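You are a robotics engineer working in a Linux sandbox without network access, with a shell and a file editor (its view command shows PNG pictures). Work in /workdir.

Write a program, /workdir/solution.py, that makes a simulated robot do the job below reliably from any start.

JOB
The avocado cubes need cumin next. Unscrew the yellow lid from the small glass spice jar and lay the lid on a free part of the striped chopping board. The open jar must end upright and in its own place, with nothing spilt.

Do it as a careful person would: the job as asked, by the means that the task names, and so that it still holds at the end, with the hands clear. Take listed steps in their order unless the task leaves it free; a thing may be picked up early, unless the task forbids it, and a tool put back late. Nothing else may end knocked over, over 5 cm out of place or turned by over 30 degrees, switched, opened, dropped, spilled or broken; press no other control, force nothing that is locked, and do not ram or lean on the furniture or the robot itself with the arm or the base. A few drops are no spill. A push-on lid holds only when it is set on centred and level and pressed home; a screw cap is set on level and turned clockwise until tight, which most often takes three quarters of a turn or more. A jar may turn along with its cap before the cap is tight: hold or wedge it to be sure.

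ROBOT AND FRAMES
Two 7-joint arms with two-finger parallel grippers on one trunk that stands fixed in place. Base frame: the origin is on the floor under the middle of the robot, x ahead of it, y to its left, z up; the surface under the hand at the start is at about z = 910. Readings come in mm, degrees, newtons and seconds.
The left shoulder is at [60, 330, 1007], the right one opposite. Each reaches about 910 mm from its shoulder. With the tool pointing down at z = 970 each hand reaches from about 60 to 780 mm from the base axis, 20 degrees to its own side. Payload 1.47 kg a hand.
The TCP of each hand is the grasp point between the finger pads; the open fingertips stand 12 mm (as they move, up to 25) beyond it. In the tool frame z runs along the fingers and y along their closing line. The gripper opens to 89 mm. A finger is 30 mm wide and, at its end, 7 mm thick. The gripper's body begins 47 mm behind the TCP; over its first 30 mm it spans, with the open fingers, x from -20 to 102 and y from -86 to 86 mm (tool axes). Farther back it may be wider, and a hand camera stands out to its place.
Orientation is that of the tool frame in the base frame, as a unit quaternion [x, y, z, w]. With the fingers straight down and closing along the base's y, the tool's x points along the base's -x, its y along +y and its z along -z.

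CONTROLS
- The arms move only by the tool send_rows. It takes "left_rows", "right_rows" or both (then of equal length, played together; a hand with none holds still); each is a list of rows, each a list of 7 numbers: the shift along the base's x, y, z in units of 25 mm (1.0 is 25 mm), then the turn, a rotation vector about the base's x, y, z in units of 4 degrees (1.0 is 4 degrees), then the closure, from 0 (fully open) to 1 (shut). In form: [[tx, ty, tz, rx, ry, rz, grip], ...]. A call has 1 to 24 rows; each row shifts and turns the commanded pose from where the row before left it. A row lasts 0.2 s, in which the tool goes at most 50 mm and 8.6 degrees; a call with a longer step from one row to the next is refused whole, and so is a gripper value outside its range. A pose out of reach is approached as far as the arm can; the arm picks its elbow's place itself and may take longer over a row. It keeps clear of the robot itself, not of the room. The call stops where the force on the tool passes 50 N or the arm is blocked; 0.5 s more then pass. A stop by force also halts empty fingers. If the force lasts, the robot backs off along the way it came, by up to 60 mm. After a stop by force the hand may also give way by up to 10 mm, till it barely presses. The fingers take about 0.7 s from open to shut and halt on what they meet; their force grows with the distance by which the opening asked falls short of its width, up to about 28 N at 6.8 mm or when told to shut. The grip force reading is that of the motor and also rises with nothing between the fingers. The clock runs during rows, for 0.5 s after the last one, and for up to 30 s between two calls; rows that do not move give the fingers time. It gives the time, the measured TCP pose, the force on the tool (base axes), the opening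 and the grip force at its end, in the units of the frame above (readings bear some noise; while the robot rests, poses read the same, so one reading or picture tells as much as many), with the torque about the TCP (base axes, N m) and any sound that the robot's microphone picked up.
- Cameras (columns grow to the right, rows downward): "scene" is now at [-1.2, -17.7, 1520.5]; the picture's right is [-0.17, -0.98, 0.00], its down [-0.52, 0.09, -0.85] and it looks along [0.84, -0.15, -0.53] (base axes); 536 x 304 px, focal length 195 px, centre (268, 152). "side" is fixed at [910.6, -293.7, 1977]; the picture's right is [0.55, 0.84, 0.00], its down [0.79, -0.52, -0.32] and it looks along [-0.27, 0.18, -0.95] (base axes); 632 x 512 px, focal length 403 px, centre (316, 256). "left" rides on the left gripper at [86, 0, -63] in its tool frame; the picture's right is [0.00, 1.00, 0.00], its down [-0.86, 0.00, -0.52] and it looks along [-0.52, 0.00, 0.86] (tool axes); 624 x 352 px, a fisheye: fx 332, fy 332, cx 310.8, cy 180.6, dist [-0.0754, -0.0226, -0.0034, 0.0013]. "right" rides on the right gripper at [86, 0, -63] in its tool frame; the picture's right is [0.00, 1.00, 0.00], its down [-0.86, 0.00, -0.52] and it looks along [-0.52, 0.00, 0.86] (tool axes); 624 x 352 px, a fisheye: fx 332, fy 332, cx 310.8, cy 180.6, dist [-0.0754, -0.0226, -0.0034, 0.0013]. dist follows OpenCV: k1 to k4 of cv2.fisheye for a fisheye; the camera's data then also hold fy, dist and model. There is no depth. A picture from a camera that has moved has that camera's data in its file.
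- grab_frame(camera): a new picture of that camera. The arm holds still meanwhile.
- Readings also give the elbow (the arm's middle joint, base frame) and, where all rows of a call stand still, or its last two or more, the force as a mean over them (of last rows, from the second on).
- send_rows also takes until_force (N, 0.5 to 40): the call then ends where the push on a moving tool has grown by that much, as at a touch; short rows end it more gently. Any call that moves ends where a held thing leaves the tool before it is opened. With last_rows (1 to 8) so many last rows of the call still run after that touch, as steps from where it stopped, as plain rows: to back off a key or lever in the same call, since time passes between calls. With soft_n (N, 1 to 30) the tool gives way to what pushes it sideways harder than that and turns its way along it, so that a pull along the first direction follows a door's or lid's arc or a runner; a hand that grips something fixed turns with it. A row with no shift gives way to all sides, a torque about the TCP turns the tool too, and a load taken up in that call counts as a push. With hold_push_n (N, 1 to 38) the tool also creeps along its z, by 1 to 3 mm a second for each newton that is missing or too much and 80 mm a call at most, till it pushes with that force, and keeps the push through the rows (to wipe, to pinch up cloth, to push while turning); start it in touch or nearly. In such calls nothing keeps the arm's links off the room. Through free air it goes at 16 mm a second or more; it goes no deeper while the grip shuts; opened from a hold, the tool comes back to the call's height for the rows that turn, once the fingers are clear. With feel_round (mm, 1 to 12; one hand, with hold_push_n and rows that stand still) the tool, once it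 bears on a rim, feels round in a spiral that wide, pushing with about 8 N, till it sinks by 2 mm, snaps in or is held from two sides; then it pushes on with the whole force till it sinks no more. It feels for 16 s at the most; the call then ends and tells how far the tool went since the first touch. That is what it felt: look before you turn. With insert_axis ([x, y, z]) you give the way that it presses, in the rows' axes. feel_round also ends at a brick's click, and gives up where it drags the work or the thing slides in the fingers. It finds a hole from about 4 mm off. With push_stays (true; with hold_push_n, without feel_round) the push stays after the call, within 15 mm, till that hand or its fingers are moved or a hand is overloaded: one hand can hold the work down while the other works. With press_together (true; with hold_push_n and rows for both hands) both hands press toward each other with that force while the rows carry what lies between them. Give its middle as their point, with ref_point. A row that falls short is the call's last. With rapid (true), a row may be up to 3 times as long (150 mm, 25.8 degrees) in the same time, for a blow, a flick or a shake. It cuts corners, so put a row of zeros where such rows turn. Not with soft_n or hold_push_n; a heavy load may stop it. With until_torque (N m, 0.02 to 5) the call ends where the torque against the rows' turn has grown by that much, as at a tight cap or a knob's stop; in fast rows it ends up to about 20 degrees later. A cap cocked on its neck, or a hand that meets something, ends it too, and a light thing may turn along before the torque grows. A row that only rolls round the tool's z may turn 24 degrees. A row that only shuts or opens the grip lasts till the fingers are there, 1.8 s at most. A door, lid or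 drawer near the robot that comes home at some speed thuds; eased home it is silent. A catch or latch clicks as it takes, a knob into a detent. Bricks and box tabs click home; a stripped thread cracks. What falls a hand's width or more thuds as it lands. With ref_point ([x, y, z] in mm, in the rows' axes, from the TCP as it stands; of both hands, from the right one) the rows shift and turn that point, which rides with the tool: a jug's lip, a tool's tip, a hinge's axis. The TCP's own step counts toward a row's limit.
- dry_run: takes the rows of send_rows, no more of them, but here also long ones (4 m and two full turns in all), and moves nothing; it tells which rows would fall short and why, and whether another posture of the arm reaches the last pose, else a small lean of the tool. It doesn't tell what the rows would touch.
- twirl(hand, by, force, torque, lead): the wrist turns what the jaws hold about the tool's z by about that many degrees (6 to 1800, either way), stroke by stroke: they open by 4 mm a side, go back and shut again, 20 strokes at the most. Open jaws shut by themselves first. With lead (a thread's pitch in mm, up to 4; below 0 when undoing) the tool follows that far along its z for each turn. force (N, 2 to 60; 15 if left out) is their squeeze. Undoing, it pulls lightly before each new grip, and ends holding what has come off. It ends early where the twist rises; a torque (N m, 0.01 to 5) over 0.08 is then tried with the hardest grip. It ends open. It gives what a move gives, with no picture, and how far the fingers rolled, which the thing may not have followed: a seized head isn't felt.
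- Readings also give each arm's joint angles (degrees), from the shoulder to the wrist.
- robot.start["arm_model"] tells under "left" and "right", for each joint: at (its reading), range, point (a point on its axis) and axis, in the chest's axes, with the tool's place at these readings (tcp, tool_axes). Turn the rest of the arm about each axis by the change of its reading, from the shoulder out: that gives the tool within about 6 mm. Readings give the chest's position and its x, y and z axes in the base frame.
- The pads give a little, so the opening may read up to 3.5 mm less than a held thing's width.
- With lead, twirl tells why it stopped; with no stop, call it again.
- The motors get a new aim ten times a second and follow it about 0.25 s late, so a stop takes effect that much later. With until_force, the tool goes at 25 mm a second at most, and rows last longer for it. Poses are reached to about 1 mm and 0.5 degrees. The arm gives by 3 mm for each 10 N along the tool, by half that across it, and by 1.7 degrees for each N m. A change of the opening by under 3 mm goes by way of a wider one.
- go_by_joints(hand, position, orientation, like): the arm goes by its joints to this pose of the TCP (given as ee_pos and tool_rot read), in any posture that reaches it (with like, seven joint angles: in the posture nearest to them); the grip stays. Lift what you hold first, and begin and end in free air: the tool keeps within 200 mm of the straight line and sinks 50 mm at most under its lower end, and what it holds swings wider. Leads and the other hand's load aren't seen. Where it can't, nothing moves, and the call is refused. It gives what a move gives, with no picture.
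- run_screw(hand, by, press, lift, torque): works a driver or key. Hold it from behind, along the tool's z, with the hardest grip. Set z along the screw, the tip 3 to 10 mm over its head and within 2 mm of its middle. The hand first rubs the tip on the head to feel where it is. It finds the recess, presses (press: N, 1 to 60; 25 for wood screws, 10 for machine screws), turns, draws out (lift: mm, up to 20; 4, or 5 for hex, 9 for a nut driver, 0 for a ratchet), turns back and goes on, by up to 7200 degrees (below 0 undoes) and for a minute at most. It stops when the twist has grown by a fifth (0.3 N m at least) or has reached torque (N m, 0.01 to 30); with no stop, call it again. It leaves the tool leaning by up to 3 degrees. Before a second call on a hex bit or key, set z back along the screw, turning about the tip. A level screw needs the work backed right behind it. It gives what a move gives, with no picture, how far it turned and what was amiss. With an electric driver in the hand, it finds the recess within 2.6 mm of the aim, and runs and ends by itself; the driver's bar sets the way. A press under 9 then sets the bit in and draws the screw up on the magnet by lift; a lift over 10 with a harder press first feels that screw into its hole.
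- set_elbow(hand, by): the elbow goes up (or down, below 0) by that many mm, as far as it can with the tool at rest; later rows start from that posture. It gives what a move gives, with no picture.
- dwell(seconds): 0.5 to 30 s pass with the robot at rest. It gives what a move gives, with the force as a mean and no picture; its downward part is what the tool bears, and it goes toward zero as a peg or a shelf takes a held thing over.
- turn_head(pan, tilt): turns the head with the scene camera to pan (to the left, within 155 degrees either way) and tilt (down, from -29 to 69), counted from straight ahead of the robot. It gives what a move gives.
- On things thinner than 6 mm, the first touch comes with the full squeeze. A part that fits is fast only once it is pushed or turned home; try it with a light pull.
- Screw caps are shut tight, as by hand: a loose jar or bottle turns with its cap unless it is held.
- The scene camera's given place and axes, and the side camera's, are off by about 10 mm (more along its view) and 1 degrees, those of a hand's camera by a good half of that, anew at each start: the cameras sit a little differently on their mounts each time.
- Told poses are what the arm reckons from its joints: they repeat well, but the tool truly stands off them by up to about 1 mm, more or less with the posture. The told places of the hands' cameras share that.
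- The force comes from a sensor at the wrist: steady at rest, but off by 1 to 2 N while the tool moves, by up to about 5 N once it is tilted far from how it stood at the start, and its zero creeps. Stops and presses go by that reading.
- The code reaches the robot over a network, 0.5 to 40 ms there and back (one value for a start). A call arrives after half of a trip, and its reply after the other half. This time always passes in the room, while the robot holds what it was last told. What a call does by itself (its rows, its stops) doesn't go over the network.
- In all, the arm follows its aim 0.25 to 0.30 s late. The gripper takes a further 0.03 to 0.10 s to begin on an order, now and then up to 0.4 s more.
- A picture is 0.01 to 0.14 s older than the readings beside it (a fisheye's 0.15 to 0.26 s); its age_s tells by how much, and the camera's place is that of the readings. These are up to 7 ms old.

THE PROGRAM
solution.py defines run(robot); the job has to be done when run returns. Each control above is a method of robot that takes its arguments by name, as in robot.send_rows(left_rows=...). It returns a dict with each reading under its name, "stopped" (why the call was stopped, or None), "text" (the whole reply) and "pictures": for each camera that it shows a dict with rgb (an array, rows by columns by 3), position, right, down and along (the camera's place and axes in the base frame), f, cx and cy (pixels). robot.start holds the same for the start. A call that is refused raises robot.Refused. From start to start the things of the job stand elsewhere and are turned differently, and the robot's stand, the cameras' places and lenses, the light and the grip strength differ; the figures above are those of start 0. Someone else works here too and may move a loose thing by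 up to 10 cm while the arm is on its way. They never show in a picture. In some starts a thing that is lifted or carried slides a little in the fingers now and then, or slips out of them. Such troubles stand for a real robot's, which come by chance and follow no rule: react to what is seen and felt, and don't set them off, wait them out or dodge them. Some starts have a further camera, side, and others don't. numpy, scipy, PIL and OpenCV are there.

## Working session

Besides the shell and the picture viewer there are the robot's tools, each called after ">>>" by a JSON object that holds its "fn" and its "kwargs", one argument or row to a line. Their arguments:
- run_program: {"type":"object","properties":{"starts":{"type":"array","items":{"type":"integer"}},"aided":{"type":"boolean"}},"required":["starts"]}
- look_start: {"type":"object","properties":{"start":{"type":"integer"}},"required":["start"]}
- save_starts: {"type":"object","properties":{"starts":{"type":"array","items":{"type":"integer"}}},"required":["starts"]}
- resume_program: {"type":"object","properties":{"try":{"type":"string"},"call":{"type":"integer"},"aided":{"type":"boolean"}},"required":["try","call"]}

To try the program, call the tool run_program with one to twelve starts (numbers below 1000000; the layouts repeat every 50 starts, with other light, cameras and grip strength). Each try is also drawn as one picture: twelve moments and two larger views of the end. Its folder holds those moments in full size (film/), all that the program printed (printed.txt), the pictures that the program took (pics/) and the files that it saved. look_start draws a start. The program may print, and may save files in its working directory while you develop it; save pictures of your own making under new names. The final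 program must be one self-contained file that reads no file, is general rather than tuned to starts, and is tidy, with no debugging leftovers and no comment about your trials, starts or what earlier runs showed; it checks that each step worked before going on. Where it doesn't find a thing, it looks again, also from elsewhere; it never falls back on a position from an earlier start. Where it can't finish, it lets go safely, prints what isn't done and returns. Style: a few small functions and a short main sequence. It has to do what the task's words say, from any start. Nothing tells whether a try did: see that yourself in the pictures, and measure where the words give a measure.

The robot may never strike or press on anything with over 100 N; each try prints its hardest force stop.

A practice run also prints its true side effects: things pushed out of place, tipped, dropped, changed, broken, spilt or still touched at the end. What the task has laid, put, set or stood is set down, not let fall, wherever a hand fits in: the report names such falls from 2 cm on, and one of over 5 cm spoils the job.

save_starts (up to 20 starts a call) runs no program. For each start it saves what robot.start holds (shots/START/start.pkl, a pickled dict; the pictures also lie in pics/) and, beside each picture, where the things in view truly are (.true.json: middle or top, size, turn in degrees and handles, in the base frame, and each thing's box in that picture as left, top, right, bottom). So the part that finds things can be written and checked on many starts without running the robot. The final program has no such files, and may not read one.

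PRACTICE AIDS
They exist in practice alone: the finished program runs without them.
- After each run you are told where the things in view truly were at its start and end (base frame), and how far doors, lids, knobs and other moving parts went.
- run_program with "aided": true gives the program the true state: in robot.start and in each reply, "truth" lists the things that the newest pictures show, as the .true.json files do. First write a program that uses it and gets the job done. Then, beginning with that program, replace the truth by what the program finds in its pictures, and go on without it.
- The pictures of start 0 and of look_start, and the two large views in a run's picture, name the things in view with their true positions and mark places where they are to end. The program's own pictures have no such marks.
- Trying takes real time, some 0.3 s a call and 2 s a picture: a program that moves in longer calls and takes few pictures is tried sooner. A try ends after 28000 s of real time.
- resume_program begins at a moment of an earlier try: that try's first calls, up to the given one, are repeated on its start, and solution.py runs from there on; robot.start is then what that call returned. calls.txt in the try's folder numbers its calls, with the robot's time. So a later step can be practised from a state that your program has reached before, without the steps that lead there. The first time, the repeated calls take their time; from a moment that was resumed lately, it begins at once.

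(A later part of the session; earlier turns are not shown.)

```bash
cd /workdir && cat dev/main.py
```

```text
"""Unscrew the spice jar's yellow lid and lay it on a free part of the chopping board.

One hand holds the jar from the side while the other undoes the lid from above. The right
hand, on the board's side, lays the lid down. Lengths are in mm and angles in degrees.
"""
import cv2
import numpy as np
from scipy.spatial.transform import Rotation

UP = np.array([0.0, 0.0, 1.0])
COUNTER_Z = 910.0
BOARD_Z = COUNTER_Z + 25.0
JAR_RADIUS, JAR_HEIGHT = 21.5, 100.0
LID_RADIUS, LID_HEIGHT = 19.5, 18.0
LID_ON_JAR_Z = COUNTER_Z + 94.0     # the middle of the shut lid
LOOSE_LID_Z = (COUNTER_Z + 9.0, BOARD_Z + 9.0)
THREAD_PITCH = 4.5
FULL_OPENING = 89.0
LID_DEPTH = 17.0                    # from the TCP to the middle of a held lid
HOLD_PITCH, HOLD_Z, HOLD_BACK = 15.0, COUNTER_Z + 43.0, 10.0
UPRIGHT_REACH = 625.0               # from the shoulder, for a hand straight above the lid
CARRY_Z = BOARD_Z + 46.0
LID_CONTRAST = 0.3


class NotDone(Exception):
    """A step failed and could not be made good."""


# ---------------------------------------------------------------- geometry

def grid(*axes):
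    return np.stack(np.meshgrid(*axes, indexing="ij"), axis=-1).astype(float)


def ramp(values, low, high):
    return np.clip((values - low) / (high - low), 0.0, 1.0)


def at_height(point, z):
    return np.array([point[0], point[1], z])


def apart(a, b):
    """Horizontal distance."""
    return np.linalg.norm((a - b)[..., :2], axis=-1)


def tool_axes(heading, pitch):
    """Tool axes as columns: fingers along the heading, pitched down, closing line level."""
    h, p = np.radians([heading, pitch])
    z = np.array([np.cos(h) * np.cos(p), np.sin(h) * np.cos(p), -np.sin(p)])
    y = np.array([np.sin(h), -np.cos(h), 0.0])
    return np.column_stack([np.cross(y, z), y, z])


def ahead(heading):
    return tool_axes(heading, 0.0)[:, 2]


# ---------------------------------------------------------------- pictures

def sample(view, image, points):
    """The image's values where a 2-D array of points shows; nan outside the picture."""
    x, y, z = ((points - view["position"]) @ view[axis] for axis in ("right", "down", "along"))
    if "dist" in view:
        radius = np.hypot(x, y) + 1e-9
        angle = np.arctan2(radius, z)
        scale = angle * np.polyval([*view["dist"][::-1], 1.0], angle ** 2) / radius
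        scale = np.where(angle < 1.1, scale, 1e3)
    else:
        scale = 1.0 / np.maximum(z, 1e-3)
    pixels = (view["cx"] + view["f"] * x * scale, view["cy"] + view.get("fy", view["f"]) * y * scale)
    u, v = (np.clip(p, -9, 9999).astype(np.float32) for p in pixels)
    return cv2.remap(image.astype(np.float32), u, v, cv2.INTER_LINEAR, borderValue=(np.nan,) * 3)


def best_point(score, points, span):
    """The best-scoring of the points, refined within the span, and its score."""
    steps = grid(*(np.linspace(-s, s, 9 if s else 1) for s in span)).reshape(-1, 3)
    for zoom in (1.0, 0.3, 0.1, 0.0):
        parts = np.array_split(points, len(points) // 20000 + 1)
        values = np.concatenate([score(part) for part in parts])
        best = points[np.argmax(values)]
        points = best + zoom * steps
    return best, float(values.max())


def log_colours(rgb):
    """Per pixel: the logarithms of red over green, of green over blue and of green."""
    red, green, blue = cv2.split(np.log(cv2.GaussianBlur(rgb.astype(np.float32), (0, 0), 0.8) + 8.0))
    return np.dstack([red - green, green - blue, green])


def counter_colour(view):
    """The worktop's colour in this camera, which stands for the light and the colour cast."""
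    patch = grid(np.arange(320, 620, 10), np.arange(-350, 350, 10), [COUNTER_Z])[:, :, 0]
    values = sample(view, log_colours(view["rgb"]), patch).reshape(-1, 3)
    values = values[~np.isnan(values[:, 0])]
    return np.median(values[values[:, 1] > 0.6 * np.percentile(values[:, 1], 80)], axis=0)


def camera_shift(view, tcp, axes):
    """How far a hand camera is off its told place (tool axes), from its open fingers' outline."""
    corners = np.array([[15, 51.4, 2], [15, 51.4, 12], [15, 44.4, 12], [-15, 44.4, 12], [-15, 44.4, -15]])
    outward = np.array([[0, 0.7, 0], [0.4, 0, 0.6], [0, -0.4, 0.6], [0, -0.7, 0]])
    edge = corners[:-1] + np.linspace(0.15, 0.85, 6)[:, None, None] * np.diff(corners, axis=0)
    inner, outer = (np.vstack([*side, *(side * [1, -1, 1])]) for side in (edge - outward, edge + outward))
    light = np.sqrt(cv2.GaussianBlur(view["rgb"][..., 0].astype(np.float32), (0, 0), 1.0))

    def contrast(shifts):
        finger, beside = (sample(view, light, tcp + (side - shifts[:, None]) @ axes.T)
                          for side in (inner, outer))
        return np.nan_to_num(beside - finger).mean(axis=1)

    return best_point(contrast, grid(*[np.arange(-18, 19)] * 3).reshape(-1, 3), (1.5, 1.5, 1.5))[0]


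def lid_outline(view, centres, grow):
    """Points on the silhouettes of level lids at the centres, grown by so much."""
    angles = np.linspace(0, 2 * np.pi, 32, endpoint=False)
    ring = np.column_stack([np.cos(angles), np.sin(angles), 0 * angles])
    upper = np.sign((centres - view["position"]) @ ring.T + LID_RADIUS)
    return centres[:, None] + (LID_RADIUS + grow) * ring + (LID_HEIGHT / 2 + grow) * upper[..., None] * UP


def fit_lid(view, near, span, heights):
    """The middle of the most lid-like yellow shape within span of a point, and its contrast."""
    red, yellow, _ = cv2.split(view["tint"])
    colour = ramp(yellow, 0.15, 0.8) * ramp(red, 0.02, 0.09) * ramp(red, 0.4, 0.28)

    def contrast(centres, band):
        inner, outer = (sample(view, colour, lid_outline(view, centres, grow)) for grow in (-band, band))
        return np.nan_to_num(inner - outer).mean(axis=1)

    offsets = np.arange(-span, span + 1, 4)
    places = grid(near[0] + offsets, near[1] + offsets, heights).reshape(-1, 3)
    rough, _ = best_point(lambda centres: contrast(centres, 4.0), places, (4, 4, 0))
    band = max(1.0, 2.4 * np.linalg.norm(rough - view["position"]) / view["f"])
    return best_point(lambda centres: contrast(centres, band), rough[None], (3, 3, 0))


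def see_lid(view, near, span, heights):
    lid, contrast = fit_lid(view, near, span, heights)
    return lid if contrast > LID_CONTRAST else None


def bare_board(view, points):
    """Which points of a 2 mm grid show the board's wood: redder than worktop and avocado."""
    tint = np.nan_to_num(sample(view, view["tint"], points))
    red, yellow, _ = cv2.split(cv2.GaussianBlur(tint, (0, 0), 1.2))
    return (red > 0.07) & (yellow < 0.8)


def free_spot(view, shoulder):
    """The roomiest bare place on the board within the arm's reach, or None."""
    points = grid(np.arange(300, 950, 2), np.arange(-800, 300, 2), [BOARD_Z])[:, :, 0]
    wood = bare_board(view, points).astype(np.uint8)
    room = 2.0 * cv2.distanceTransform(np.pad(wood, 1), cv2.DIST_L2, 5)[1:-1, 1:-1]
    reach = apart(points, shoulder)
    usable = (room > 32.0) & (reach < 790.0)
    if not usable.any():
        return None
    worth = np.where(usable, np.minimum(room, 46.0) - 0.2 * reach, -np.inf)
    return points.reshape(-1, 3)[np.argmax(worth)]


def spot_is_free(view, spot):
    """Whether the lid and the fingers beside it would meet nothing but bare board."""
    footprint = spot + grid(np.arange(-22, 23, 2), np.arange(-38, 39, 2), [0])[:, :, 0]
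    return bare_board(view, footprint).mean() > 0.93


# ---------------------------------------------------------------- the robot

class Rig:
    """The robot with its latest readings and its cameras' corrections."""

    def __init__(self, robot):
        self.robot = robot
        self.readings = robot.start
        self.colour = {name: counter_colour(robot.start["pictures"][name])
                       for name in ("scene", "left", "right")}
        self.left, self.right = Arm(self, "left", 1), Arm(self, "right", -1)

    def call(self, control, **arguments):
        self.readings = getattr(self.robot, control)(**arguments)

    def look(self, camera):
        view = dict(self.robot.grab_frame(camera=camera)["pictures"][camera])
        view["tint"] = log_colours(view["rgb"]) - self.colour[camera]
        return view


class Arm:
    """One arm; its pose is the TCP's place with the fingers' heading and pitch."""

    def __init__(self, rig, name, side):
        self.rig, self.name, self.side = rig, name, side
        self.shoulder = np.array(rig.robot.start["arm_model"][name]["point"][0])
        self.closure = 0.0
        self.shift = camera_shift(rig.robot.start["pictures"][name], self.tcp, self.axes)

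    def read(self, what):
        return np.array(self.rig.readings[f"{self.name}_{what}"])

    @property
    def tcp(self):
        return self.read("ee_pos")

    @property
    def axes(self):
        return Rotation.from_quat(self.read("tool_rot")).as_matrix()

    @property
    def pose(self):
        x, y, z = self.axes.T
        heading = np.degrees(np.arctan2(y[0], -y[1]))
        if self.side * heading > 150.0:
            heading -= self.side * 360.0
        return np.array([*self.tcp, heading, np.degrees(np.arctan2(-z[2], x[2]))])

    def bearing(self, point):
        """The heading from the shoulder to a point."""
        return np.degrees(np.arctan2(point[1] - self.shoulder[1], point[0] - self.shoulder[0]))

    def holds(self, radius):
        return self.closure == 1.0 and abs(self.read("gripper_width") - 2 * radius + 1.0) < 4.5

    def look(self):
        view = self.rig.look(self.name)
        view["position"] = view["position"] + self.axes @ self.shift
        return view

    def send(self, steps, until_force=None):
        """Play steps of shift and turn; tells whether all of them ran."""
        rows = [[*(step[:3] / 25.0), *(step[3:] / 4.0), self.closure] for step in np.array(steps, float)]
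        guard = {"until_force": until_force} if until_force else {}
        for first in range(0, len(rows), 24):
            self.rig.call("send_rows", **{f"{self.name}_rows": rows[first:first + 24]}, **guard)
            if self.rig.readings["stopped"]:
                return False
        return True

    def path_to(self, point, heading=None, pitch=None, step=35.0):
        start = self.pose
        goal = np.array([*point, start[3] if heading is None else heading,
                         start[4] if pitch is None else pitch])
        count = max(np.linalg.norm((goal - start)[:3]) / step, np.linalg.norm((goal - start)[3:]) / 7.0)
        return np.linspace(start, goal, int(count) + 2)[1:]

    def follow(self, path, until_force=None):
        """Go through the poses; tells whether the last one was reached."""
        point, axes, steps = self.tcp, self.axes, []
        for pose in path:
            turn = Rotation.from_matrix(tool_axes(*pose[3:]) @ axes.T).as_rotvec(degrees=True)
            turn *= 8.5 / max(np.linalg.norm(turn), 8.5)
            steps.append([*(pose[:3] - point), *turn])
            point, axes = pose[:3], Rotation.from_rotvec(turn, degrees=True).as_matrix() @ axes
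        return self.send(steps, until_force) and np.linalg.norm(self.tcp - point) < 6.0

    def move(self, point, heading=None, pitch=None, step=35.0, until_force=None):
        return self.follow(self.path_to(point, heading, pitch, step), until_force)

    def rise(self, by, rows=1, turn=0.0, until_force=None):
        """Shift along and turn about the vertical from the commanded pose."""
        return self.send([np.array([0, 0, by, 0, 0, turn]) / rows] * rows, until_force)

    def open_to(self, opening):
        self.closure = 1.0 - opening / FULL_OPENING
        self.send([np.zeros(6)])

    def upward_force(self):
        self.rig.call("dwell", seconds=0.5)
        return self.read("mean force")[2]

    def withdraw(self, x=480.0, y=280.0):
        """Go straight up, then to a lookout on the arm's own side."""
        if self.tcp[2] < COUNTER_Z + 130.0:
            self.move(at_height(self.tcp, COUNTER_Z + 135.0), step=20.0)
        self.move((x, self.side * y, COUNTER_Z + 240.0), 0.0, 50.0)


# ---------------------------------------------------------------- finding things

def lookouts(arm):
    """Pictures of the worktop from one place after another."""
    for x, y in ((520.0, 280.0), (380.0, 280.0), (520.0, 120.0), (540.0, 430.0)):
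        arm.withdraw(x, y)
        yield arm.look()


def find_spot(arm):
    for view in lookouts(arm):
        spot = free_spot(view, arm.shoulder)
        if spot is not None:
            return spot
    raise NotDone("no free part of the board was found within reach")


def find_lid(rig, heights):
    """Search the whole worktop for the lid, with the hands' cameras and the head's."""
    middle = np.array([560.0, -40.0])
    for views in zip(lookouts(rig.right), lookouts(rig.left)):
        rig.call("turn_head", pan=0.0, tilt=42.0)
        fits = [fit_lid(view, middle, 440, heights) for view in (*views, rig.look("scene"))]
        lid, contrast = max(fits, key=lambda fit: fit[1])
        if contrast > LID_CONTRAST:
            return lid
    raise NotDone("the lid was not found")


# ---------------------------------------------------------------- the jar

def grip_jar(holder, lid):
    """Close in on the jar from the side, looking at every stage; returns its lid's place or None."""
    slant = np.clip(95.0 - 0.1 * apart(lid, holder.shoulder), 30.0, 60.0)
    heading = holder.bearing(lid) - holder.side * slant
    holder.open_to(76.0)
    for back, above, step in ((110.0, 110.0, 35.0), (65.0, 25.0, 20.0), (HOLD_BACK, 0.0, 12.0)):
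        if not holder.move(at_height(lid - back * ahead(heading), HOLD_Z + above), heading, HOLD_PITCH, step):
            return None
        seen = see_lid(holder.look(), lid, 60, [LID_ON_JAR_Z])
        if seen is None or apart(seen, lid) > 0.3 * back + 3.0:
            return None
        lid = seen
    holder.move(at_height(lid - HOLD_BACK * ahead(heading), HOLD_Z), heading, HOLD_PITCH)
    holder.open_to(0.0)
    return lid if holder.holds(JAR_RADIUS) else None


def hold_jar(rig):
    """Find and grip the jar; returns the hand that holds, the hand that is to turn, and the lid's place."""
    for _ in range(5):
        lid = find_lid(rig, [LID_ON_JAR_Z])
        right_turns = apart(lid, rig.right.shoulder) <= max(UPRIGHT_REACH, apart(lid, rig.left.shoulder))
        holder, turner = (rig.left, rig.right) if right_turns else (rig.right, rig.left)
        lid = grip_jar(holder, lid)
        if lid is not None:
            return holder, turner, lid
        holder.open_to(FULL_OPENING)
        holder.withdraw()
    raise NotDone("the jar could not be gripped")


def draw_within_reach(holder, turner, lid):
    """Slide a jar that stands too far for the turning hand nearer; returns the lid's new place."""
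    excess = apart(lid, turner.shoulder) - UPRIGHT_REACH
    start = holder.tcp
    if excess > 3.0:
        holder.move(start - excess * ahead(turner.bearing(lid)), step=5.0, until_force=8.0)
    if not holder.holds(JAR_RADIUS):
        raise NotDone("the jar slipped from the hand")
    return at_height(lid + holder.tcp - start, lid[2])


def lift_if_free(turner, unloaded):
    """Pull lightly on the gripped lid, and lift it clear of the jar if it gives."""
    for by, rows, guard in ((3.0, 3, None), (24.0, 8, 4.0)):
        lifted = turner.rise(by, rows, until_force=guard)
        if not lifted or unloaded - turner.upward_force() > 1.0:
            turner.rise(-3.0)
            return False
    return turner.holds(LID_RADIUS)


def unscrew(holder, turner, lid):
    """Turn the lid anticlockwise in strokes that keep clear of the other hand, till it lifts off."""
    middle, bearing = holder.pose[3], turner.bearing(lid)
    first, last = np.clip([middle - 40.0, middle + 40.0], bearing - 160.0, bearing + 160.0)
    climb = THREAD_PITCH * (last - first) / 360.0
    turner.open_to(58.0)
    if not turner.move(lid + (LID_DEPTH + 36.0) * UP, middle, 90.0):
        raise NotDone("the hand could not get above the lid")
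    lid = see_lid(turner.look(), lid, 24, [LID_ON_JAR_Z])
    if lid is None:
        raise NotDone("the lid was not seen on the held jar")
    turner.move(lid + (LID_DEPTH + 36.0) * UP, first, 90.0)
    for stroke in range(14):
        turner.move(lid + (LID_DEPTH + min(stroke * climb, 3.0)) * UP, first, 90.0, step=8.0)
        unloaded = turner.upward_force()
        turner.open_to(0.0)
        if not (turner.holds(LID_RADIUS) and holder.holds(JAR_RADIUS)):
            raise NotDone("the grip on the jar or on its lid was lost")
        turner.rise(climb, rows=12, turn=last - first)
        if lift_if_free(turner, unloaded):
            return
        turner.open_to(52.0)
    raise NotDone("the lid did not come off")


def release_jar(holder, grip_point):
    """Let go of the jar where it was gripped."""
    if apart(holder.tcp, grip_point) > 3.0:
        holder.move(grip_point, step=5.0, until_force=8.0)
    in_place = holder.holds(JAR_RADIUS) and apart(holder.tcp, grip_point) < 6.0
    holder.open_to(76.0)
    holder.move(holder.tcp - 70.0 * ahead(holder.pose[3]) + 40.0 * UP, step=12.0)
    holder.look()
    holder.withdraw()
    return in_place


# ---------------------------------------------------------------- the loose lid

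def reaching_pitch(arm, point):
    """The steepest pitch at which the hand comfortably reaches a low point."""
    return 90.0 - np.clip((apart(point, arm.shoulder) - 662.0) / 4.8, 0.0, 30.0)


def carry(arm, goal, jar, heading=None, pitch=None):
    """Carry the lid low over the worktop, and higher where it passes the jar."""
    path = arm.path_to(goal, heading, pitch, step=20.0)
    path[:, 2] = CARRY_Z + 68.0 * ramp(apart(path[:, :2], jar[:2]), 135.0, 75.0)
    if abs(path[0, 2] - arm.tcp[2]) > 15.0:
        arm.move(at_height(arm.tcp, path[0, 2]), step=15.0)
    return arm.holds(LID_RADIUS) and arm.follow(path) and arm.holds(LID_RADIUS)


def set_down(arm, surface_z):
    """Lower the lid till it touches the surface, then let go and rise."""
    rest_z = surface_z + LID_HEIGHT / 2 + LID_DEPTH
    for _ in range(3):
        arm.move(at_height(arm.tcp, rest_z - 10.0), step=3.0, until_force=4.0)
        if arm.tcp[2] < rest_z + 14.0:
            arm.open_to(54.0)
            arm.move(arm.tcp - 60.0 * arm.axes[:, 2], step=15.0)
            return True
    return False


def pick_up(arm, lid, pitch):
    """Take the loose lid from above; tells whether it is in the hand."""
    heading = arm.bearing(lid)
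    pitch = min(pitch, reaching_pitch(arm, lid))
    along = tool_axes(heading, pitch)[:, 2]
    arm.open_to(62.0)
    for back in (125.0, 45.0):
        arm.move(lid - (LID_DEPTH + back) * along, heading, pitch)
        seen = see_lid(arm.look(), lid, 60, LOOSE_LID_Z)
        if seen is None or apart(seen, lid) > 0.4 * back:
            return False
        lid = seen
    arm.move(lid - LID_DEPTH * along + 0.15 * (90.0 - pitch) * UP, heading, pitch, step=5.0, until_force=6.0)
    arm.open_to(0.0)
    return arm.holds(LID_RADIUS)


def before_spot(arm, spot):
    """Where the hand waits and sees the spot past the held lid: place, heading and pitch."""
    heading = arm.bearing(spot)
    return spot - 50.0 * ahead(heading), heading, reaching_pitch(arm, spot)


def lay_lid(rig, spot, jar):
    """Get the lid onto the board with the right hand, picking it up from wherever it lies."""
    arm = rig.right
    for _ in range(6):
        wait, heading, pitch = before_spot(arm, spot)
        if not arm.holds(LID_RADIUS) and not pick_up(arm, find_lid(rig, LOOSE_LID_Z), pitch):
            continue
        if not carry(arm, wait, jar, heading, pitch):
            continue
        if not spot_is_free(arm.look(), spot):
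            spot = find_spot(arm)
            continue
        above = spot - LID_DEPTH * tool_axes(heading, pitch)[:, 2]
        if carry(arm, above, jar, heading, pitch) and set_down(arm, BOARD_Z):
            laid = see_lid(arm.look(), spot, 40, LOOSE_LID_Z)
            if laid is not None and apart(laid, spot) < 15.0 and laid[2] > BOARD_Z:
                return
    raise NotDone("the lid does not lie on the board")


def let_go_safely(rig):
    """Set down whatever is held, the upper hand first, and take both hands away."""
    for arm in sorted((rig.left, rig.right), key=lambda arm: -arm.tcp[2]):
        if arm.closure == 1.0 and arm.read("gripper_width") > 5.0:
            arm.move(at_height(arm.tcp, COUNTER_Z + 20.0), step=4.0, until_force=4.0)
        arm.open_to(60.0)
        arm.withdraw()


def do_job(rig):
    spot = find_spot(rig.right)
    holder, turner, home = hold_jar(rig)
    grip_point = holder.tcp
    lid = draw_within_reach(holder, turner, home)
    holder.rise(-3.0)
    unscrew(holder, turner, lid)
    if turner is rig.right:
        wait, heading, pitch = before_spot(turner, spot)
        carry(turner, wait, lid, heading, pitch)
    else:
        carry(turner, lid - 165.0 * ahead(turner.bearing(lid)), lid)
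    holder.rise(3.0)
    jar_in_place = release_jar(holder, grip_point)
    if rig.left.holds(LID_RADIUS) and not set_down(rig.left, COUNTER_Z):
        raise NotDone("the lid could not be handed over")
    lay_lid(rig, spot, home)
    rig.right.withdraw()
    if not jar_in_place:
        raise NotDone("the jar is not surely upright in its place")


def run(robot):
    rig = Rig(robot)
    try:
        do_job(rig)
        print("Done: the jar stands open and its lid lies on the board.")
    except (NotDone, robot.Refused) as reason:
        print(f"Not done: {reason}.")
        let_go_safely(rig)
```

```bash
cd /workdir && cat dev/wrap.py dev/build.sh dev/data.py dev/sheet.py; ls runs dev
```

```text
# ---- development logging (not part of the final program)
import pickle as _pk, time as _time
np.set_printoptions(precision=1, suppress=True, linewidth=220)
_S = {"truth": None, "views": [], "rig": None}
def _thing(name):
    t = _S["truth"]
    t = (t["things"] if isinstance(t, dict) else t) or []
    return next((a for a in t if a["name"] == name), None)
_look0 = Rig.look
def _look(self, camera):
    r = self.robot.grab_frame(camera=camera); _S["truth"] = r.get("truth"); _S["rig"] = self
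    view = dict(r["pictures"][camera]); view["tint"] = log_colours(view["rgb"]) - self.colour[camera]
    view["name"] = camera; view["lid"] = _thing("lid"); view["jar"] = _thing("jar of cumin"); view["t"] = self.readings["t"]
    view["colour"] = self.colour[camera]
    if camera != "scene":
        arm = getattr(self, camera); view["tcp"], view["axes"], view["shift"] = arm.tcp, arm.axes, arm.shift
    _S["views"].append(view)
    return view
Rig.look = _look
_fit0 = fit_lid
def fit_lid(view, near, span, heights):
    p, c = _fit0(view, near, span, heights); t = view.get("lid")
    view.setdefault("fits", []).append((np.array(near), span, list(heights), p, c))
    print("  fit", view.get("name"), span, p, "c=%.2f" % c, *(("err", p - t["centre"], "tilt", t["tilt"]) if t else ()))
    return p, c
_call0 = Rig.call
def _call(self, control, **kw):
    _call0(self, control, **kw); r = self.readings
    extra = [l[:150] for l in r["text"].split("\n") if not l.startswith(("left", "right", "chest", "head", "t:"))]
    extra = [l[:95] for l in extra]
    if extra: print("  !", r["t"], [k for k in kw if k.endswith("rows")], extra)
Rig.call = _call
def _trace(name):
    f = globals()[name]
    def g(*a, **k):
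        out = f(*a, **k); rig = _S["rig"]
        arms = [x for x in a if isinstance(x, Arm)]
        show = [getattr(o, "name", o) for o in out] if isinstance(out, tuple) else out
        print(name, "t=%.0f" % rig.readings["t"], "->", show, *[f"| {x.name} {x.pose} w{x.read('gripper_width')} F{x.read('contact_force')} q{x.read('joint angles').round().astype(int)}" for x in arms[:1]])
        return out
    globals()[name] = g
for _n in TRACED: _trace(_n)
_run0 = run
def run(robot):
    try: _run0(robot)
    finally:
        _pk.dump([{k: v for k, v in view.items() if k != "tint"} for view in _S["views"]], open("views.pkl", "wb"))
#!/bin/bash
cd /workdir
(cat dev/main.py; echo 'TRACED = [n for n in "find_spot grip_jar draw_within_reach lift_if_free unscrew carry release_jar set_down pick_up spot_is_free jar_stands slide_jar".split() if n in globals()]'; cat dev/wrap.py) > solution.py
python3 -c "import ast;ast.parse(open('solution.py').read())"
import json,pickle,numpy as np,glob
from PIL import Image
def load(png):
    c=json.load(open(png[:-4]+'.json'))
    c={k:(np.array(v) if isinstance(v,list) else v) for k,v in c.items()}
    c['rgb']=np.array(Image.open(png).convert('RGB')); return c
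def start(i): return pickle.load(open(f'/workdir/shots/{i}/start.pkl','rb'))
def true(i,name):
    for t in json.load(open(f'/workdir/shots/{i}/pics/000_side.true.json'))['things']:
        if t['name']==name: return np.array(t.get('centre',t.get('top')))
import sys
from PIL import Image,ImageDraw
out,cols,scale=sys.argv[1],int(sys.argv[2]),float(sys.argv[3]); fs=sys.argv[4:]
w,h=int(624*scale),int(352*scale)
W=Image.new('RGB',(cols*w,h*((len(fs)+cols-1)//cols)))
for j,f in enumerate(fs):
    im=Image.open(f).convert('RGB'); k=min(w/im.width,h/im.height); im=im.resize((int(im.width*k),int(im.height*k)),Image.LANCZOS)
    ImageDraw.Draw(im).text((5,5),f[-34:],fill='cyan'); W.paste(im,((j%cols)*w,(j//cols)*h))
W.save(out)
dev:
base.py
build.sh
cam.py
data.py
kin.py
main.py
sheet.py
t1.py
t2.py
t3.py
t4.py
t5.py
vis.py
wrap.py

runs:
002_start0
003_start0
004_start5
005_start5
006_start5
007_start5
008_start5
```

>>> {"fn": "run_program", "kwargs": {
  "starts": [5,0,1],
  "aided": true
}}

```text
start 5: the program ran to its end; ended at 106 s after 72 calls; force stops 0; side effects: none; picture: runs/009_start5/film.png
truly, at the start (base frame, mm): jar of cumin middle [569.0, -69.0, 960.0], turned 119.0 degrees; chopping board top [847.0, -285.0, 935.0], turned -90.0 degrees; lid middle [569.0, -69.0, 1004.0], turned 119.0 degrees; third worktop cupboard drawer middle [435.0, 60.0, 761.0], slid to 0.0 (shut 0.0, open 340.0); black phone middle [628.0, -304.0, 914.0], turned -85.0 degrees
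truly, at the end (base frame, mm): jar of cumin middle [570.0, -69.0, 960.0], turned 120.0 degrees; chopping board top [847.0, -285.0, 935.0], turned -90.0 degrees; black phone middle [628.0, -304.0, 914.0], turned -85.0 degrees; potato masher middle [510.0, 520.0, 940.0], turned -90.0 degrees; lid middle [733.0, -333.0, 944.0], turned 103.0 degrees; fork middle [590.0, 520.0, 921.0], turned -90.0 degrees; steel measuring spoon middle [645.0, 520.0, 919.0], turned -90.0 degrees; scored avocado cube middle [747.0, -130.0, 956.0], turned 103.0 degrees; scored avocado cube middle [761.0, -148.0, 960.0], turned 103.0 degrees; scored avocado cube middle [780.0, -341.0, 948.0], turned -177.0 degrees; scored avocado cube middle [788.0, -224.0, 956.0], turned 97.0 degrees; scored avocado cube middle [742.0, -109.0, 953.0], turned 103.0 degrees; scored avocado cube middle [781.0, -362.0, 952.0], turned -177.0 degrees; scored avocado cube middle [801.0, -241.0, 959.0], turned 97.0 degrees; scored avocado cube middle [791.0, -198.0, 953.0], turned 97.0 degrees; scored avocado cube middle [789.0, -144.0, 960.0], turned 103.0 degrees
truly, parts that move: third worktop cupboard drawer slides from 0 (shut) to 340 (open) mm: 0 at the start, 0 to 0 on the way, 0 at the end
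find_spot t=7 -> [ 734. -332.  935.] | right [ 518.8 -280.5 1148.9   -0.    50.1] w88.8 F[-0.3  0.1  1.1] q[ 10 -31  -2 133  -9  39  13]
  fit right 440 [ 570.9  -72.6 1004. ] c=0.80 err [ 1.9 -3.6  0. ] tilt 0
  fit left 440 [ 569.6  -71.3 1004. ] c=0.91 err [ 0.6 -2.3  0. ] tilt 0
  fit scene 440 [ 587.9  -42.8 1004. ] c=0.63 err [18.9 26.2  0. ] tilt 0
  fit left 60 [ 568.1  -70.4 1004. ] c=0.46 err [-0.9 -1.4  0. ] tilt 0
  fit left 60 [ 569.1  -70.6 1004. ] c=0.53 err [ 0.1 -1.6  0. ] tilt 0
  fit left 60 [ 570.4  -69.1 1004. ] c=0.45 err [ 1.4 -0.1  0. ] tilt 0
grip_jar t=26 -> [ 570.4  -69.1 1004. ] | left [566.2 -60.5 953.9 -68.2  15.3] w42.4 F[0.3 0.1 0.3] q[142 -72 -97 128  10 -18 -84]
draw_within_reach t=26 -> [ 570.4  -69.1 1004. ] | left [566.2 -60.5 953.9 -68.2  15.3] w42.4 F[0.3 0.1 0.3] q[142 -72 -97 128  10 -18 -84]
  fit right 24 [ 570.3  -68.7 1004. ] c=0.43 err [ 1.3  0.3 -1. ] tilt 0
lift_if_free t=43 -> False | right [ 569.4  -68.5 1022.5  -28.2   90.1] w38.4 F[-0.2  0.6 -2. ] q[ 7 21 26 83 -9 78 61]
lift_if_free t=56 -> False | right [ 570.1  -68.6 1023.3  -28.2   89.8] w38.7 F[ 0.4  0.1 -3.1] q[  6  21  27  83 -10  78  62]
lift_if_free t=68 -> False | right [ 570.3  -68.7 1024.8  -28.4   90.1] w38.4 F[ 0.8 -0.1 -3. ] q[ 8 21 24 82 -9 79 61]
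lift_if_free t=83 -> True | right [ 570.   -69.  1051.3  -28.2   90.2] w38.7 F[ 0.1 -0.2  0. ] q[ 7 21 26 78 -8 83 61]
unscrew t=83 -> None | left [566.6 -60.3 953.9 -68.2  14.8] w42.4 F[ 0.6 -0.3  5.6] q[142 -72 -97 128  10 -18 -85]
carry t=87 -> True | right [ 683.4 -331.3  981.6   -0.    87.6] w38.7 F[-0.2  0.1  0. ] q[-15  30  22  76 -11  73   6]
release_jar t=95 -> True | left [ 480.2  280.1 1149.4    0.3   49.9] w75.7 F[ 0.2 -0.1  0.2] q[ -9 -40  14 138   9  42   1]
carry t=96 -> True | right [ 684.5 -331.3  980.5   -0.1   87.6] w38.7 F[ 0.  -0.1 -0.1] q[-15  30  21  76 -11  73   6]
spot_is_free t=96 -> True
carry t=97 -> True | right [ 733.5 -332.6  981.4   -0.1   87.6] w38.7 F[-0.1 -0.2  0.3] q[-10  44  19  53 -14  82   6]
  ! 99.9 ['right_rows'] ['stopped in row 11 (right hand): the force on the tool changed by as much as was asked; the comm']
set_down t=102 -> True | right [ 729.9 -332.9 1019.2   -0.1   87.6] w53.6 F[ 0.1  0.  -0.4] q[ -8  46  18  44 -14  89   5]
  fit right 40 [ 734.3 -331.8  944. ] c=0.55 err [1.3 1.2 0. ] tilt 0
Done: the jar stands open and its lid lies on the board.

start 0: the program ran to its end; ended at 138 s after 91 calls; force stops 0; side effects: none; picture: runs/009_start0/film.png
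truly, at the start (base frame, mm): jar of cumin middle [600.0, 90.0, 960.0], turned 116.0 degrees; chopping board top [847.0, -235.0, 935.0], turned -90.0 degrees; lid middle [600.0, 90.0, 1004.0], turned 116.0 degrees; black phone middle [628.0, -254.0, 914.0], turned -85.0 degrees; scored avocado cube middle [742.0, -59.0, 953.0], turned 103.0 degrees; scored avocado cube middle [747.0, -80.0, 956.0], turned 103.0 degrees
truly, at the end (base frame, mm): jar of cumin middle [599.0, 91.0, 960.0], turned 116.0 degrees; chopping board top [847.0, -235.0, 935.0], turned -90.0 degrees; black phone middle [628.0, -254.0, 914.0], turned -85.0 degrees; lid middle [725.0, -265.0, 944.0], turned 31.0 degrees; potato masher middle [510.0, 570.0, 940.0], turned -90.0 degrees; dab of avocado pulp middle [772.0, 124.0, 938.0], turned -90.0 degrees; fork middle [590.0, 570.0, 921.0], turned -90.0 degrees; scored avocado cube middle [781.0, -313.0, 952.0], turned -177.0 degrees; scored avocado cube middle [780.0, -291.0, 948.0], turned -177.0 degrees; avocado cube middle [816.0, 189.0, 939.0], turned -88.0 degrees; avocado cube middle [805.0, 160.0, 940.0], turned -99.0 degrees; scored avocado cube middle [803.0, -313.0, 952.0], turned -177.0 degrees; scored avocado cube middle [788.0, -174.0, 956.0], turned 97.0 degrees; scored avocado cube middle [802.0, -290.0, 947.0], turned -177.0 degrees; small avocado half middle [800.0, -300.0, 950.0], turned -177.0 degrees; steel measuring spoon middle [645.0, 570.0, 919.0], turned -90.0 degrees
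truly, parts that move: third worktop cupboard drawer slides from 0 (shut) to 340 (open) mm: 0 at the start, 0 to 0 on the way, 0 at the end
.5  66.6  14.7] w42.0 F[0.2 0.2 0.2] q[ 148  -71 -101  120    2  -18  -75]
draw_within_reach t=28 -> [ 598.3   91.2 1004. ] | right [594.5  82.2 952.5  66.6  14.7] w42.0 F[0.2 0.2 0.2] q[ 148  -71 -101  120    2  -18  -75]
  fit left 24 [ 598.6   91.8 1004. ] c=0.52 err [-0.4  1.8 -1. ] tilt 0
lift_if_free t=45 -> False | left [ 598.4   91.4 1022.9  106.5   90.5] w39.2 F[ 0.3 -1.8 -2.6] q[ 19  22   7  79  -2  78 132]
lift_if_free t=58 -> False | left [ 598.5   91.  1022.7  106.7   90.4] w39.2 F[ 0.1 -0.6 -1.6] q[ 20  22   5  79  -2  78 132]
lift_if_free t=70 -> False | left [ 598.7   91.2 1023.8  106.7   90.1] w38.8 F[-0.3 -2.1 -2.6] q[ 19  23   6  78  -3  79 132]
lift_if_free t=84 -> True | left [ 598.9   91.8 1051.4  106.6   89.8] w38.8 F[-0.3  0.3  0.2] q[ 18  24   8  72  -3  84 132]
unscrew t=84 -> None | right [594.2  82.9 952.4  66.6  14.5] w42.0 F[0.  0.7 4.1] q[ 148  -72 -101  120    1  -18  -75]
carry t=87 -> True | left [447.1 158.8 981.7 106.6  90. ] w38.8 F[-0.1  0.2 -0.1] q[ 16  -9   7 124   1  65 129]
release_jar t=95 -> True | right [ 479.6 -280.6 1150.8    0.1   50. ] w76.5 F[-0.5  0.2  0.4] q[ -4 -40  10 138   4  42   4]
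  ! 99.0 ['left_rows'] ['stopped in row 18 (left hand): the force on the tool changed by as much as was asked; the comma']
set_down t=101 -> True | left [447.2 158.4 995.7 106.6  89.8] w54.0 F[0.  0.1 0.3] q[ 16 -10   8 123   1  67 129]
  fit right 440 [454.8 157.6 919. ] c=0.99 err [ 6.8 -0.4  0. ] tilt 0
  fit left 440 [777.4  20.4 919. ] c=0.30 err [ 329.4 -137.7    0. ] tilt 0
  fit scene 440 [477.2 163.9 919. ] c=1.00 err [29.2  5.9  0. ] tilt 0
  fit right 60 [449.9 162.  919. ] c=0.69 err [1.9 4.  0. ] tilt 0
  fit right 60 [447.3 160.  919. ] c=0.55 err [-0.7  2.   0. ] tilt 0
pick_up t=120 -> True | right [447.6 159.6 935.6  50.1  88.7] w38.4 F[-0.2 -0.2  0.4] q[ 28  35  32  80 -19  70  12]
carry t=128 -> True | right [ 675.3 -267.8  980.9    5.5   88.7] w38.4 F[-0.6  0.   1.2] q[-6 29 16 76 -8 74  5]
spot_is_free t=128 -> True
carry t=129 -> True | right [ 725.6 -263.6  980.4    5.4   88.4] w38.4 F[ 0.3  0.1 -0.1] q[ -2  43  14  54 -10  82   5]
  ! 131.6 ['right_rows'] ['stopped in row 10 (right hand): the force on the tool changed by as much as was asked; the comm']
set_down t=134 -> True | right [ 724.2 -264.2 1020.3    5.4   88.3] w53.6 F[ 0.2 -0.1  0.4] q[  0  45  14  43 -10  90   4]
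  fit right 40 [ 726.1 -263.3  944. ] c=0.59 err [1.1 1.7 0. ] tilt 0
Done: the jar stands open and its lid lies on the board.

start 1: the program ran to its end; ended at 180 s after 131 calls; force stops 0; side effects: none; picture: runs/009_start1/film.png
truly, at the start (base frame, mm): jar of cumin middle [665.0, 63.0, 960.0], turned 11.0 degrees; chopping board top [847.0, -285.0, 935.0], turned -90.0 degrees; lid middle [665.0, 63.0, 1004.0], turned 11.0 degrees; black phone middle [628.0, -304.0, 914.0], turned -85.0 degrees; scored avocado cube middle [742.0, -109.0, 953.0], turned 103.0 degrees; scored avocado cube middle [747.0, -130.0, 956.0], turned 103.0 degrees; scored avocado cube middle [744.0, -86.0, 951.0], turned 103.0 degrees; scored avocado cube middle [761.0, -148.0, 960.0], turned 103.0 degrees; scored avocado cube middle [755.0, -60.0, 950.0], turned 103.0 degrees; scored avocado cube middle [765.0, -106.0, 950.0], turned 103.0 degrees; big avocado half middle [764.0, -103.0, 955.0], turned 103.0 degrees; scored avocado cube middle [770.0, -129.0, 952.0], turned 103.0 degrees
truly, at the end (base frame, mm): jar of cumin middle [666.0, 63.0, 960.0], turned 11.0 degrees; chopping board top [847.0, -285.0, 935.0], turned -90.0 degrees; black phone middle [628.0, -304.0, 914.0], turned -85.0 degrees; potato masher middle [510.0, 520.0, 940.0], turned -90.0 degrees; lid middle [731.0, -322.0, 944.0], turned -78.0 degrees; fork middle [590.0, 520.0, 921.0], turned -90.0 degrees; steel measuring spoon middle [645.0, 520.0, 919.0], turned -90.0 degrees; scored avocado cube middle [747.0, -130.0, 956.0], turned 103.0 degrees; scored avocado cube middle [761.0, -148.0, 960.0], turned 103.0 degrees; scored avocado cube middle [788.0, -224.0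, 956.0], turned 97.0 degrees; scored avocado cube middle [780.0, -341.0, 948.0], turned -177.0 degrees; scored avocado cube middle [742.0, -109.0, 953.0], turned 103.0 degrees; scored avocado cube middle [781.0, -363.0, 952.0], turned -177.0 degrees; scored avocado cube middle [800.0, -241.0, 959.0], turned 97.0 degrees; scored avocado cube middle [791.0, -198.0, 953.0], turned 97.0 degrees; scored avocado cube middle [789.0, -144.0, 960.0], turned 103.0 degrees
truly, parts that move: third worktop cupboard drawer slides from 0 (shut) to 340 (open) mm: 0 at the start, 0 to 0 on the way, 0 at the end
right [ 478.6 -280.6 1150.5   -0.1   49.8] w75.5 F[-0.1  0.2  0.1] q[ -4 -40  10 138   4  41   4]
  ! 118.4 ['left_rows'] ['stopped in row 18 (left hand): the force on the tool changed by as much as was asked; the comma']
set_down t=121 -> True | left [480.5 144.1 996.6 103.8  90.2] w53.6 F[ 0.9  0.3 -0.1] q[  3  -3  21 116   1  67 126]
  fit right 440 [482.8 146.5 919. ] c=0.99 err [1.8 1.5 0. ] tilt 0
  fit left 440 [482.6 148.5 919. ] c=0.59 err [1.6 3.5 0. ] tilt 0
  fit scene 440 [475.8 146.7 919. ] c=0.99 err [-5.2  1.7  0. ] tilt 0
  fit right 60 [481. 144. 919.] c=0.65 err [-0. -1.  0.] tilt 0
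  fit right 60 [481.5 144.9 919. ] c=0.49 err [ 0.5 -0.1  0. ] tilt 0
pick_up t=140 -> True | right [481.5 144.7 936.2  49.2  88.3] w38.5 F[ 0.  -0.2  0. ] q[ 27  36  31  76 -19  70  10]
carry t=148 -> True | right [ 679.  -323.2  981.3    0.5   88.2] w38.9 F[-0.2 -0.4  0.1] q[-9 29 14 77 -6 73  4]
spot_is_free t=148 -> True
carry t=149 -> True | right [ 729.5 -321.9  981.9    0.5   88.2] w38.9 F[ 0.1 -0.4  0.2] q[-6 43 12 54 -9 82  4]
  ! 150.8 ['right_rows'] ['stopped in row 7 (right hand): the force on the tool changed by as much as was asked; the comma']
set_down t=153 -> True | right [ 727.7 -322.1 1031.5    0.5   88.2] w53.6 F[-0.6 -0.2  0.2] q[-4 47 12 38 -9 93  3]
  fit right 40 [ 720.3 -324.1  919. ] c=0.47 err [ -8.7  -3.1 -25. ] tilt 0
  fit right 440 [ 724.9 -319.5  944. ] c=0.55 err [-4.1  1.5  0. ] tilt 0
  fit left 440 [ 724.3 -311.8  944. ] c=0.64 err [-4.7  9.2  0. ] tilt 0
  fit scene 440 [ 749.9 -319.8  919. ] c=0.81 err [ 20.9   1.2 -25. ] tilt 0
  fit right 60 [ 731.4 -321.5  944. ] c=0.80 err [ 2.4 -0.5  0. ] tilt 0
  fit right 60 [ 730.3 -321.8  944. ] c=0.69 err [ 1.3 -0.8  0. ] tilt 0
pick_up t=168 -> True | right [ 728.3 -321.5  961.5    1.3   84.4] w38.5 F[0.  0.1 0.1] q[-10  38  17  68 -11  70   5]
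carry t=171 -> True | right [ 679.4 -322.6  981.2    0.2   88.3] w38.5 F[ 0.   0.  -0.5] q[-13  30  20  77 -10  74   6]
spot_is_free t=171 -> True
carry t=172 -> True | right [ 730.4 -322.1  981.5    0.8   88.2] w38.5 F[ 0.1 -0.2 -0.3] q[ -8  44  18  53 -13  83   5]
  ! 174.3 ['right_rows'] ['stopped in row 10 (right hand): the force on the tool changed by as much as was asked; the comm']
set_down t=177 -> True | right [ 728.1 -323.4 1021.7    0.7   88.2] w53.6 F[ 0.1 -0.3 -0.5] q[ -6  46  17  42 -12  91   4]
  fit right 40 [ 731.8 -323.5  944. ] c=0.71 err [ 0.8 -1.5  0. ] tilt 0
Done: the jar stands open and its lid lies on the board.
```

```bash
cd /workdir && cat runs/009_start1/printed.txt | cut -c1-200 | head -40; ls runs/009_start1/pics | tr '\n' ' '
```

```text
find_spot t=7 -> [ 730. -322.  935.] | right [ 520.3 -280.1 1149.5    0.    50.2] w88.8 F[-0.3  0.2  0.4] q[  5 -31   2 132  -6  39  11]
  fit right 440 [ 665.7   59.6 1004. ] c=0.97
  fit left 440 [ 664.9   67.8 1004. ] c=0.43 err [-0.1  4.8  0. ] tilt 0
  fit scene 440 [ 648.    67.6 1004. ] c=1.00 err [-17.    4.6   0. ] tilt 0
  fit right 60 [ 664.5   61.9 1004. ] c=0.93 err [-0.5 -1.1  0. ] tilt 0
  fit right 60 [ 663.3   60.  1004. ] c=0.47 err [-1.7 -3.   0. ] tilt 0
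  fit right 60 [ 666.    65.8 1004. ] c=0.48 err [1.  2.8 0. ] tilt 0
grip_jar t=24 -> None | right [658.9  51.8 953.2  64.3  15.3] w75.8 F[-0.3 -0.5  0. ] q[ 148  -72 -102  110    2  -10  -76]
  fit right 440 [ 669.    60.1 1004. ] c=0.97 err [ 4.  -2.9  0. ] tilt 0
  fit left 440 [ 665.9   69.5 1004. ] c=0.44 err [0.9 6.5 0. ] tilt 0
  fit scene 440 [ 647.8   67.6 1004. ] c=0.99 err [-17.2   4.6   0. ] tilt 0
  fit right 60 [ 664.7   62.7 1004. ] c=0.95 err [-0.3 -0.3  0. ] tilt 0
  fit right 60 [ 666.2   63.1 1004. ] c=0.81 err [1.2 0.1 0. ] tilt 0
  fit right 60 [ 667.1   63.1 1004. ] c=0.61 err [2.1 0.1 0. ] tilt 0
grip_jar t=44 -> [ 667.1   63.1 1004. ] | right [662.6  54.3 953.5  64.1  15.1] w42.5 F[-0.3 -0.1 -0.1] q[ 149  -72 -101  109   10  -10  -84]
draw_within_reach t=46 -> [ 631.8   77.8 1004. ] | right [627.3  69.  953.5  64.   14.9] w42.5 F[ 0.1 -0.7 -0.2] q[ 149  -72 -100  116   10  -16  -83]
  fit left 24 [ 631.8   77.9 1004. ] c=0.70 err [ 0.8 -0.1 -1. ] tilt 0
lift_if_free t=63 -> False | left [ 631.7   77.4 1021.6  103.6   89.9] w39.2 F[ 0.3  0.6 -2.9] q[ 11  33  20  64 -11  84 133]
lift_if_free t=75 -> False | left [ 631.6   77.7 1023.   104.    90. ] w39.2 F[-0.4  0.5 -3.4] q[ 11  33  21  64 -12  85 134]
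lift_if_free t=88 -> False | left [ 631.6   77.6 1024.3  104.4   89.8] w38.9 F[-0.4  0.2 -2.1] q[ 10  34  23  63 -13  86 134]
lift_if_free t=102 -> True | left [ 631.6   77.5 1052.4  103.6   90.1] w38.9 F[0.4 0.5 0.4] q[ 12  35  21  56 -12  91 133]
unscrew t=102 -> None | right [627.6  69.7 953.3  64.   14.8] w42.5 F[ 0.  -0.4  4.1] q[ 149  -72 -100  116   10  -16  -83]
carry t=104 -> True | left [479.8 144.5 981.3 103.8  90.1] w38.5 F[0.3 0.4 0.3] q[  2  -3  21 117   1  65 127]
release_jar t=114 -> True | right [ 478.6 -280.6 1150.5   -0.1   49.8] w75.5 F[-0.1  0.2  0.1] q[ -4 -40  10 138   4  41   4]
  ! 118.4 ['left_rows'] ['stopped in row 18 (left hand): the force on the tool changed by as much as was asked; the comma']
set_down t=121 -> True | left [480.5 144.1 996.6 103.8  90.2] w53.6 F[ 0.9  0.3 -0.1] q[  3  -3  21 116   1  67 126]
  fit right 440 [482.8 146.5 919. ] c=0.99 err [1.8 1.5 0. ] tilt 0
  fit left 440 [482.6 148.5 919. ] c=0.59 err [1.6 3.5 0. ] tilt 0
  fit scene 440 [475.8 146.7 919. ] c=0.99 err [-5.2  1.7  0. ] tilt 0
  fit right 60 [481. 144. 919.] c=0.65 err [-0. -1.  0.] tilt 0
  fit right 60 [481.5 144.9 919. ] c=0.49 err [ 0.5 -0.1  0. ] tilt 0
pick_up t=140 -> True | right [481.5 144.7 936.2  49.2  88.3] w38.5 F[ 0.  -0.2  0. ] q[ 27  36  31  76 -19  70  10]
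carry t=148 -> True | right [ 679.  -323.2  981.3    0.5   88.2] w38.9 F[-0.2 -0.4  0.1] q[-9 29 14 77 -6 73  4]
spot_is_free t=148 -> True
carry t=149 -> True | right [ 729.5 -321.9  981.9    0.5   88.2] w38.9 F[ 0.1 -0.4  0.2] q[-6 43 12 54 -9 82  4]
  ! 150.8 ['right_rows'] ['stopped in row 7 (right hand): the force on the tool changed by as much as was asked; the comma']
set_down t=153 -> True | right [ 727.7 -322.1 1031.5    0.5   88.2] w53.6 F[-0.6 -0.2  0.2] q[-4 47 12 38 -9 93  3]
  fit right 40 [ 720.3 -324.1  919. ] c=0.47 err [ -8.7  -3.1 -25. ] tilt 0
  fit right 440 [ 724.9 -319.5  944. ] c=0.55 err [-4.1  1.5  0. ] tilt 0
  fit left 440 [ 724.3 -311.8  944. ] c=0.64 err [-4.7  9.2  0. ] tilt 0
000_left.json 000_left.png 000_right.json 000_right.png 000_scene.json 000_scene.png 000_side.json 000_side.png 004_right.json 004_right.png 006_right.json 006_right.png 010_left.json 010_left.png 012_scene.json 012_scene.png 016_right.json 016_right.png 018_right.json 018_right.png 020_right.json 020_right.png 026_right.json 026_right.png 028_left.json 028_left.png 031_scene.json 031_scene.png 034_right.json 034_right.png 037_right.json 037_right.png 039_right.json 039_right.png 047_left.json 047_left.png 096_right.json 096_right.png 104_right.json 104_right.png 108_left.json 108_left.png 110_scene.json 110_scene.png 113_right.json 113_right.png 116_right.json 116_right.png 123_right.json 123_right.png 128_right.json 128_right.png 132_right.json 132_right.png 134_left.json 134_left.png 136_scene.json 136_scene.png 139_right.json 139_right.png 141_right.json 141_right.png 147_right.json 147_right.png 152_right.json 152_right.png 
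```

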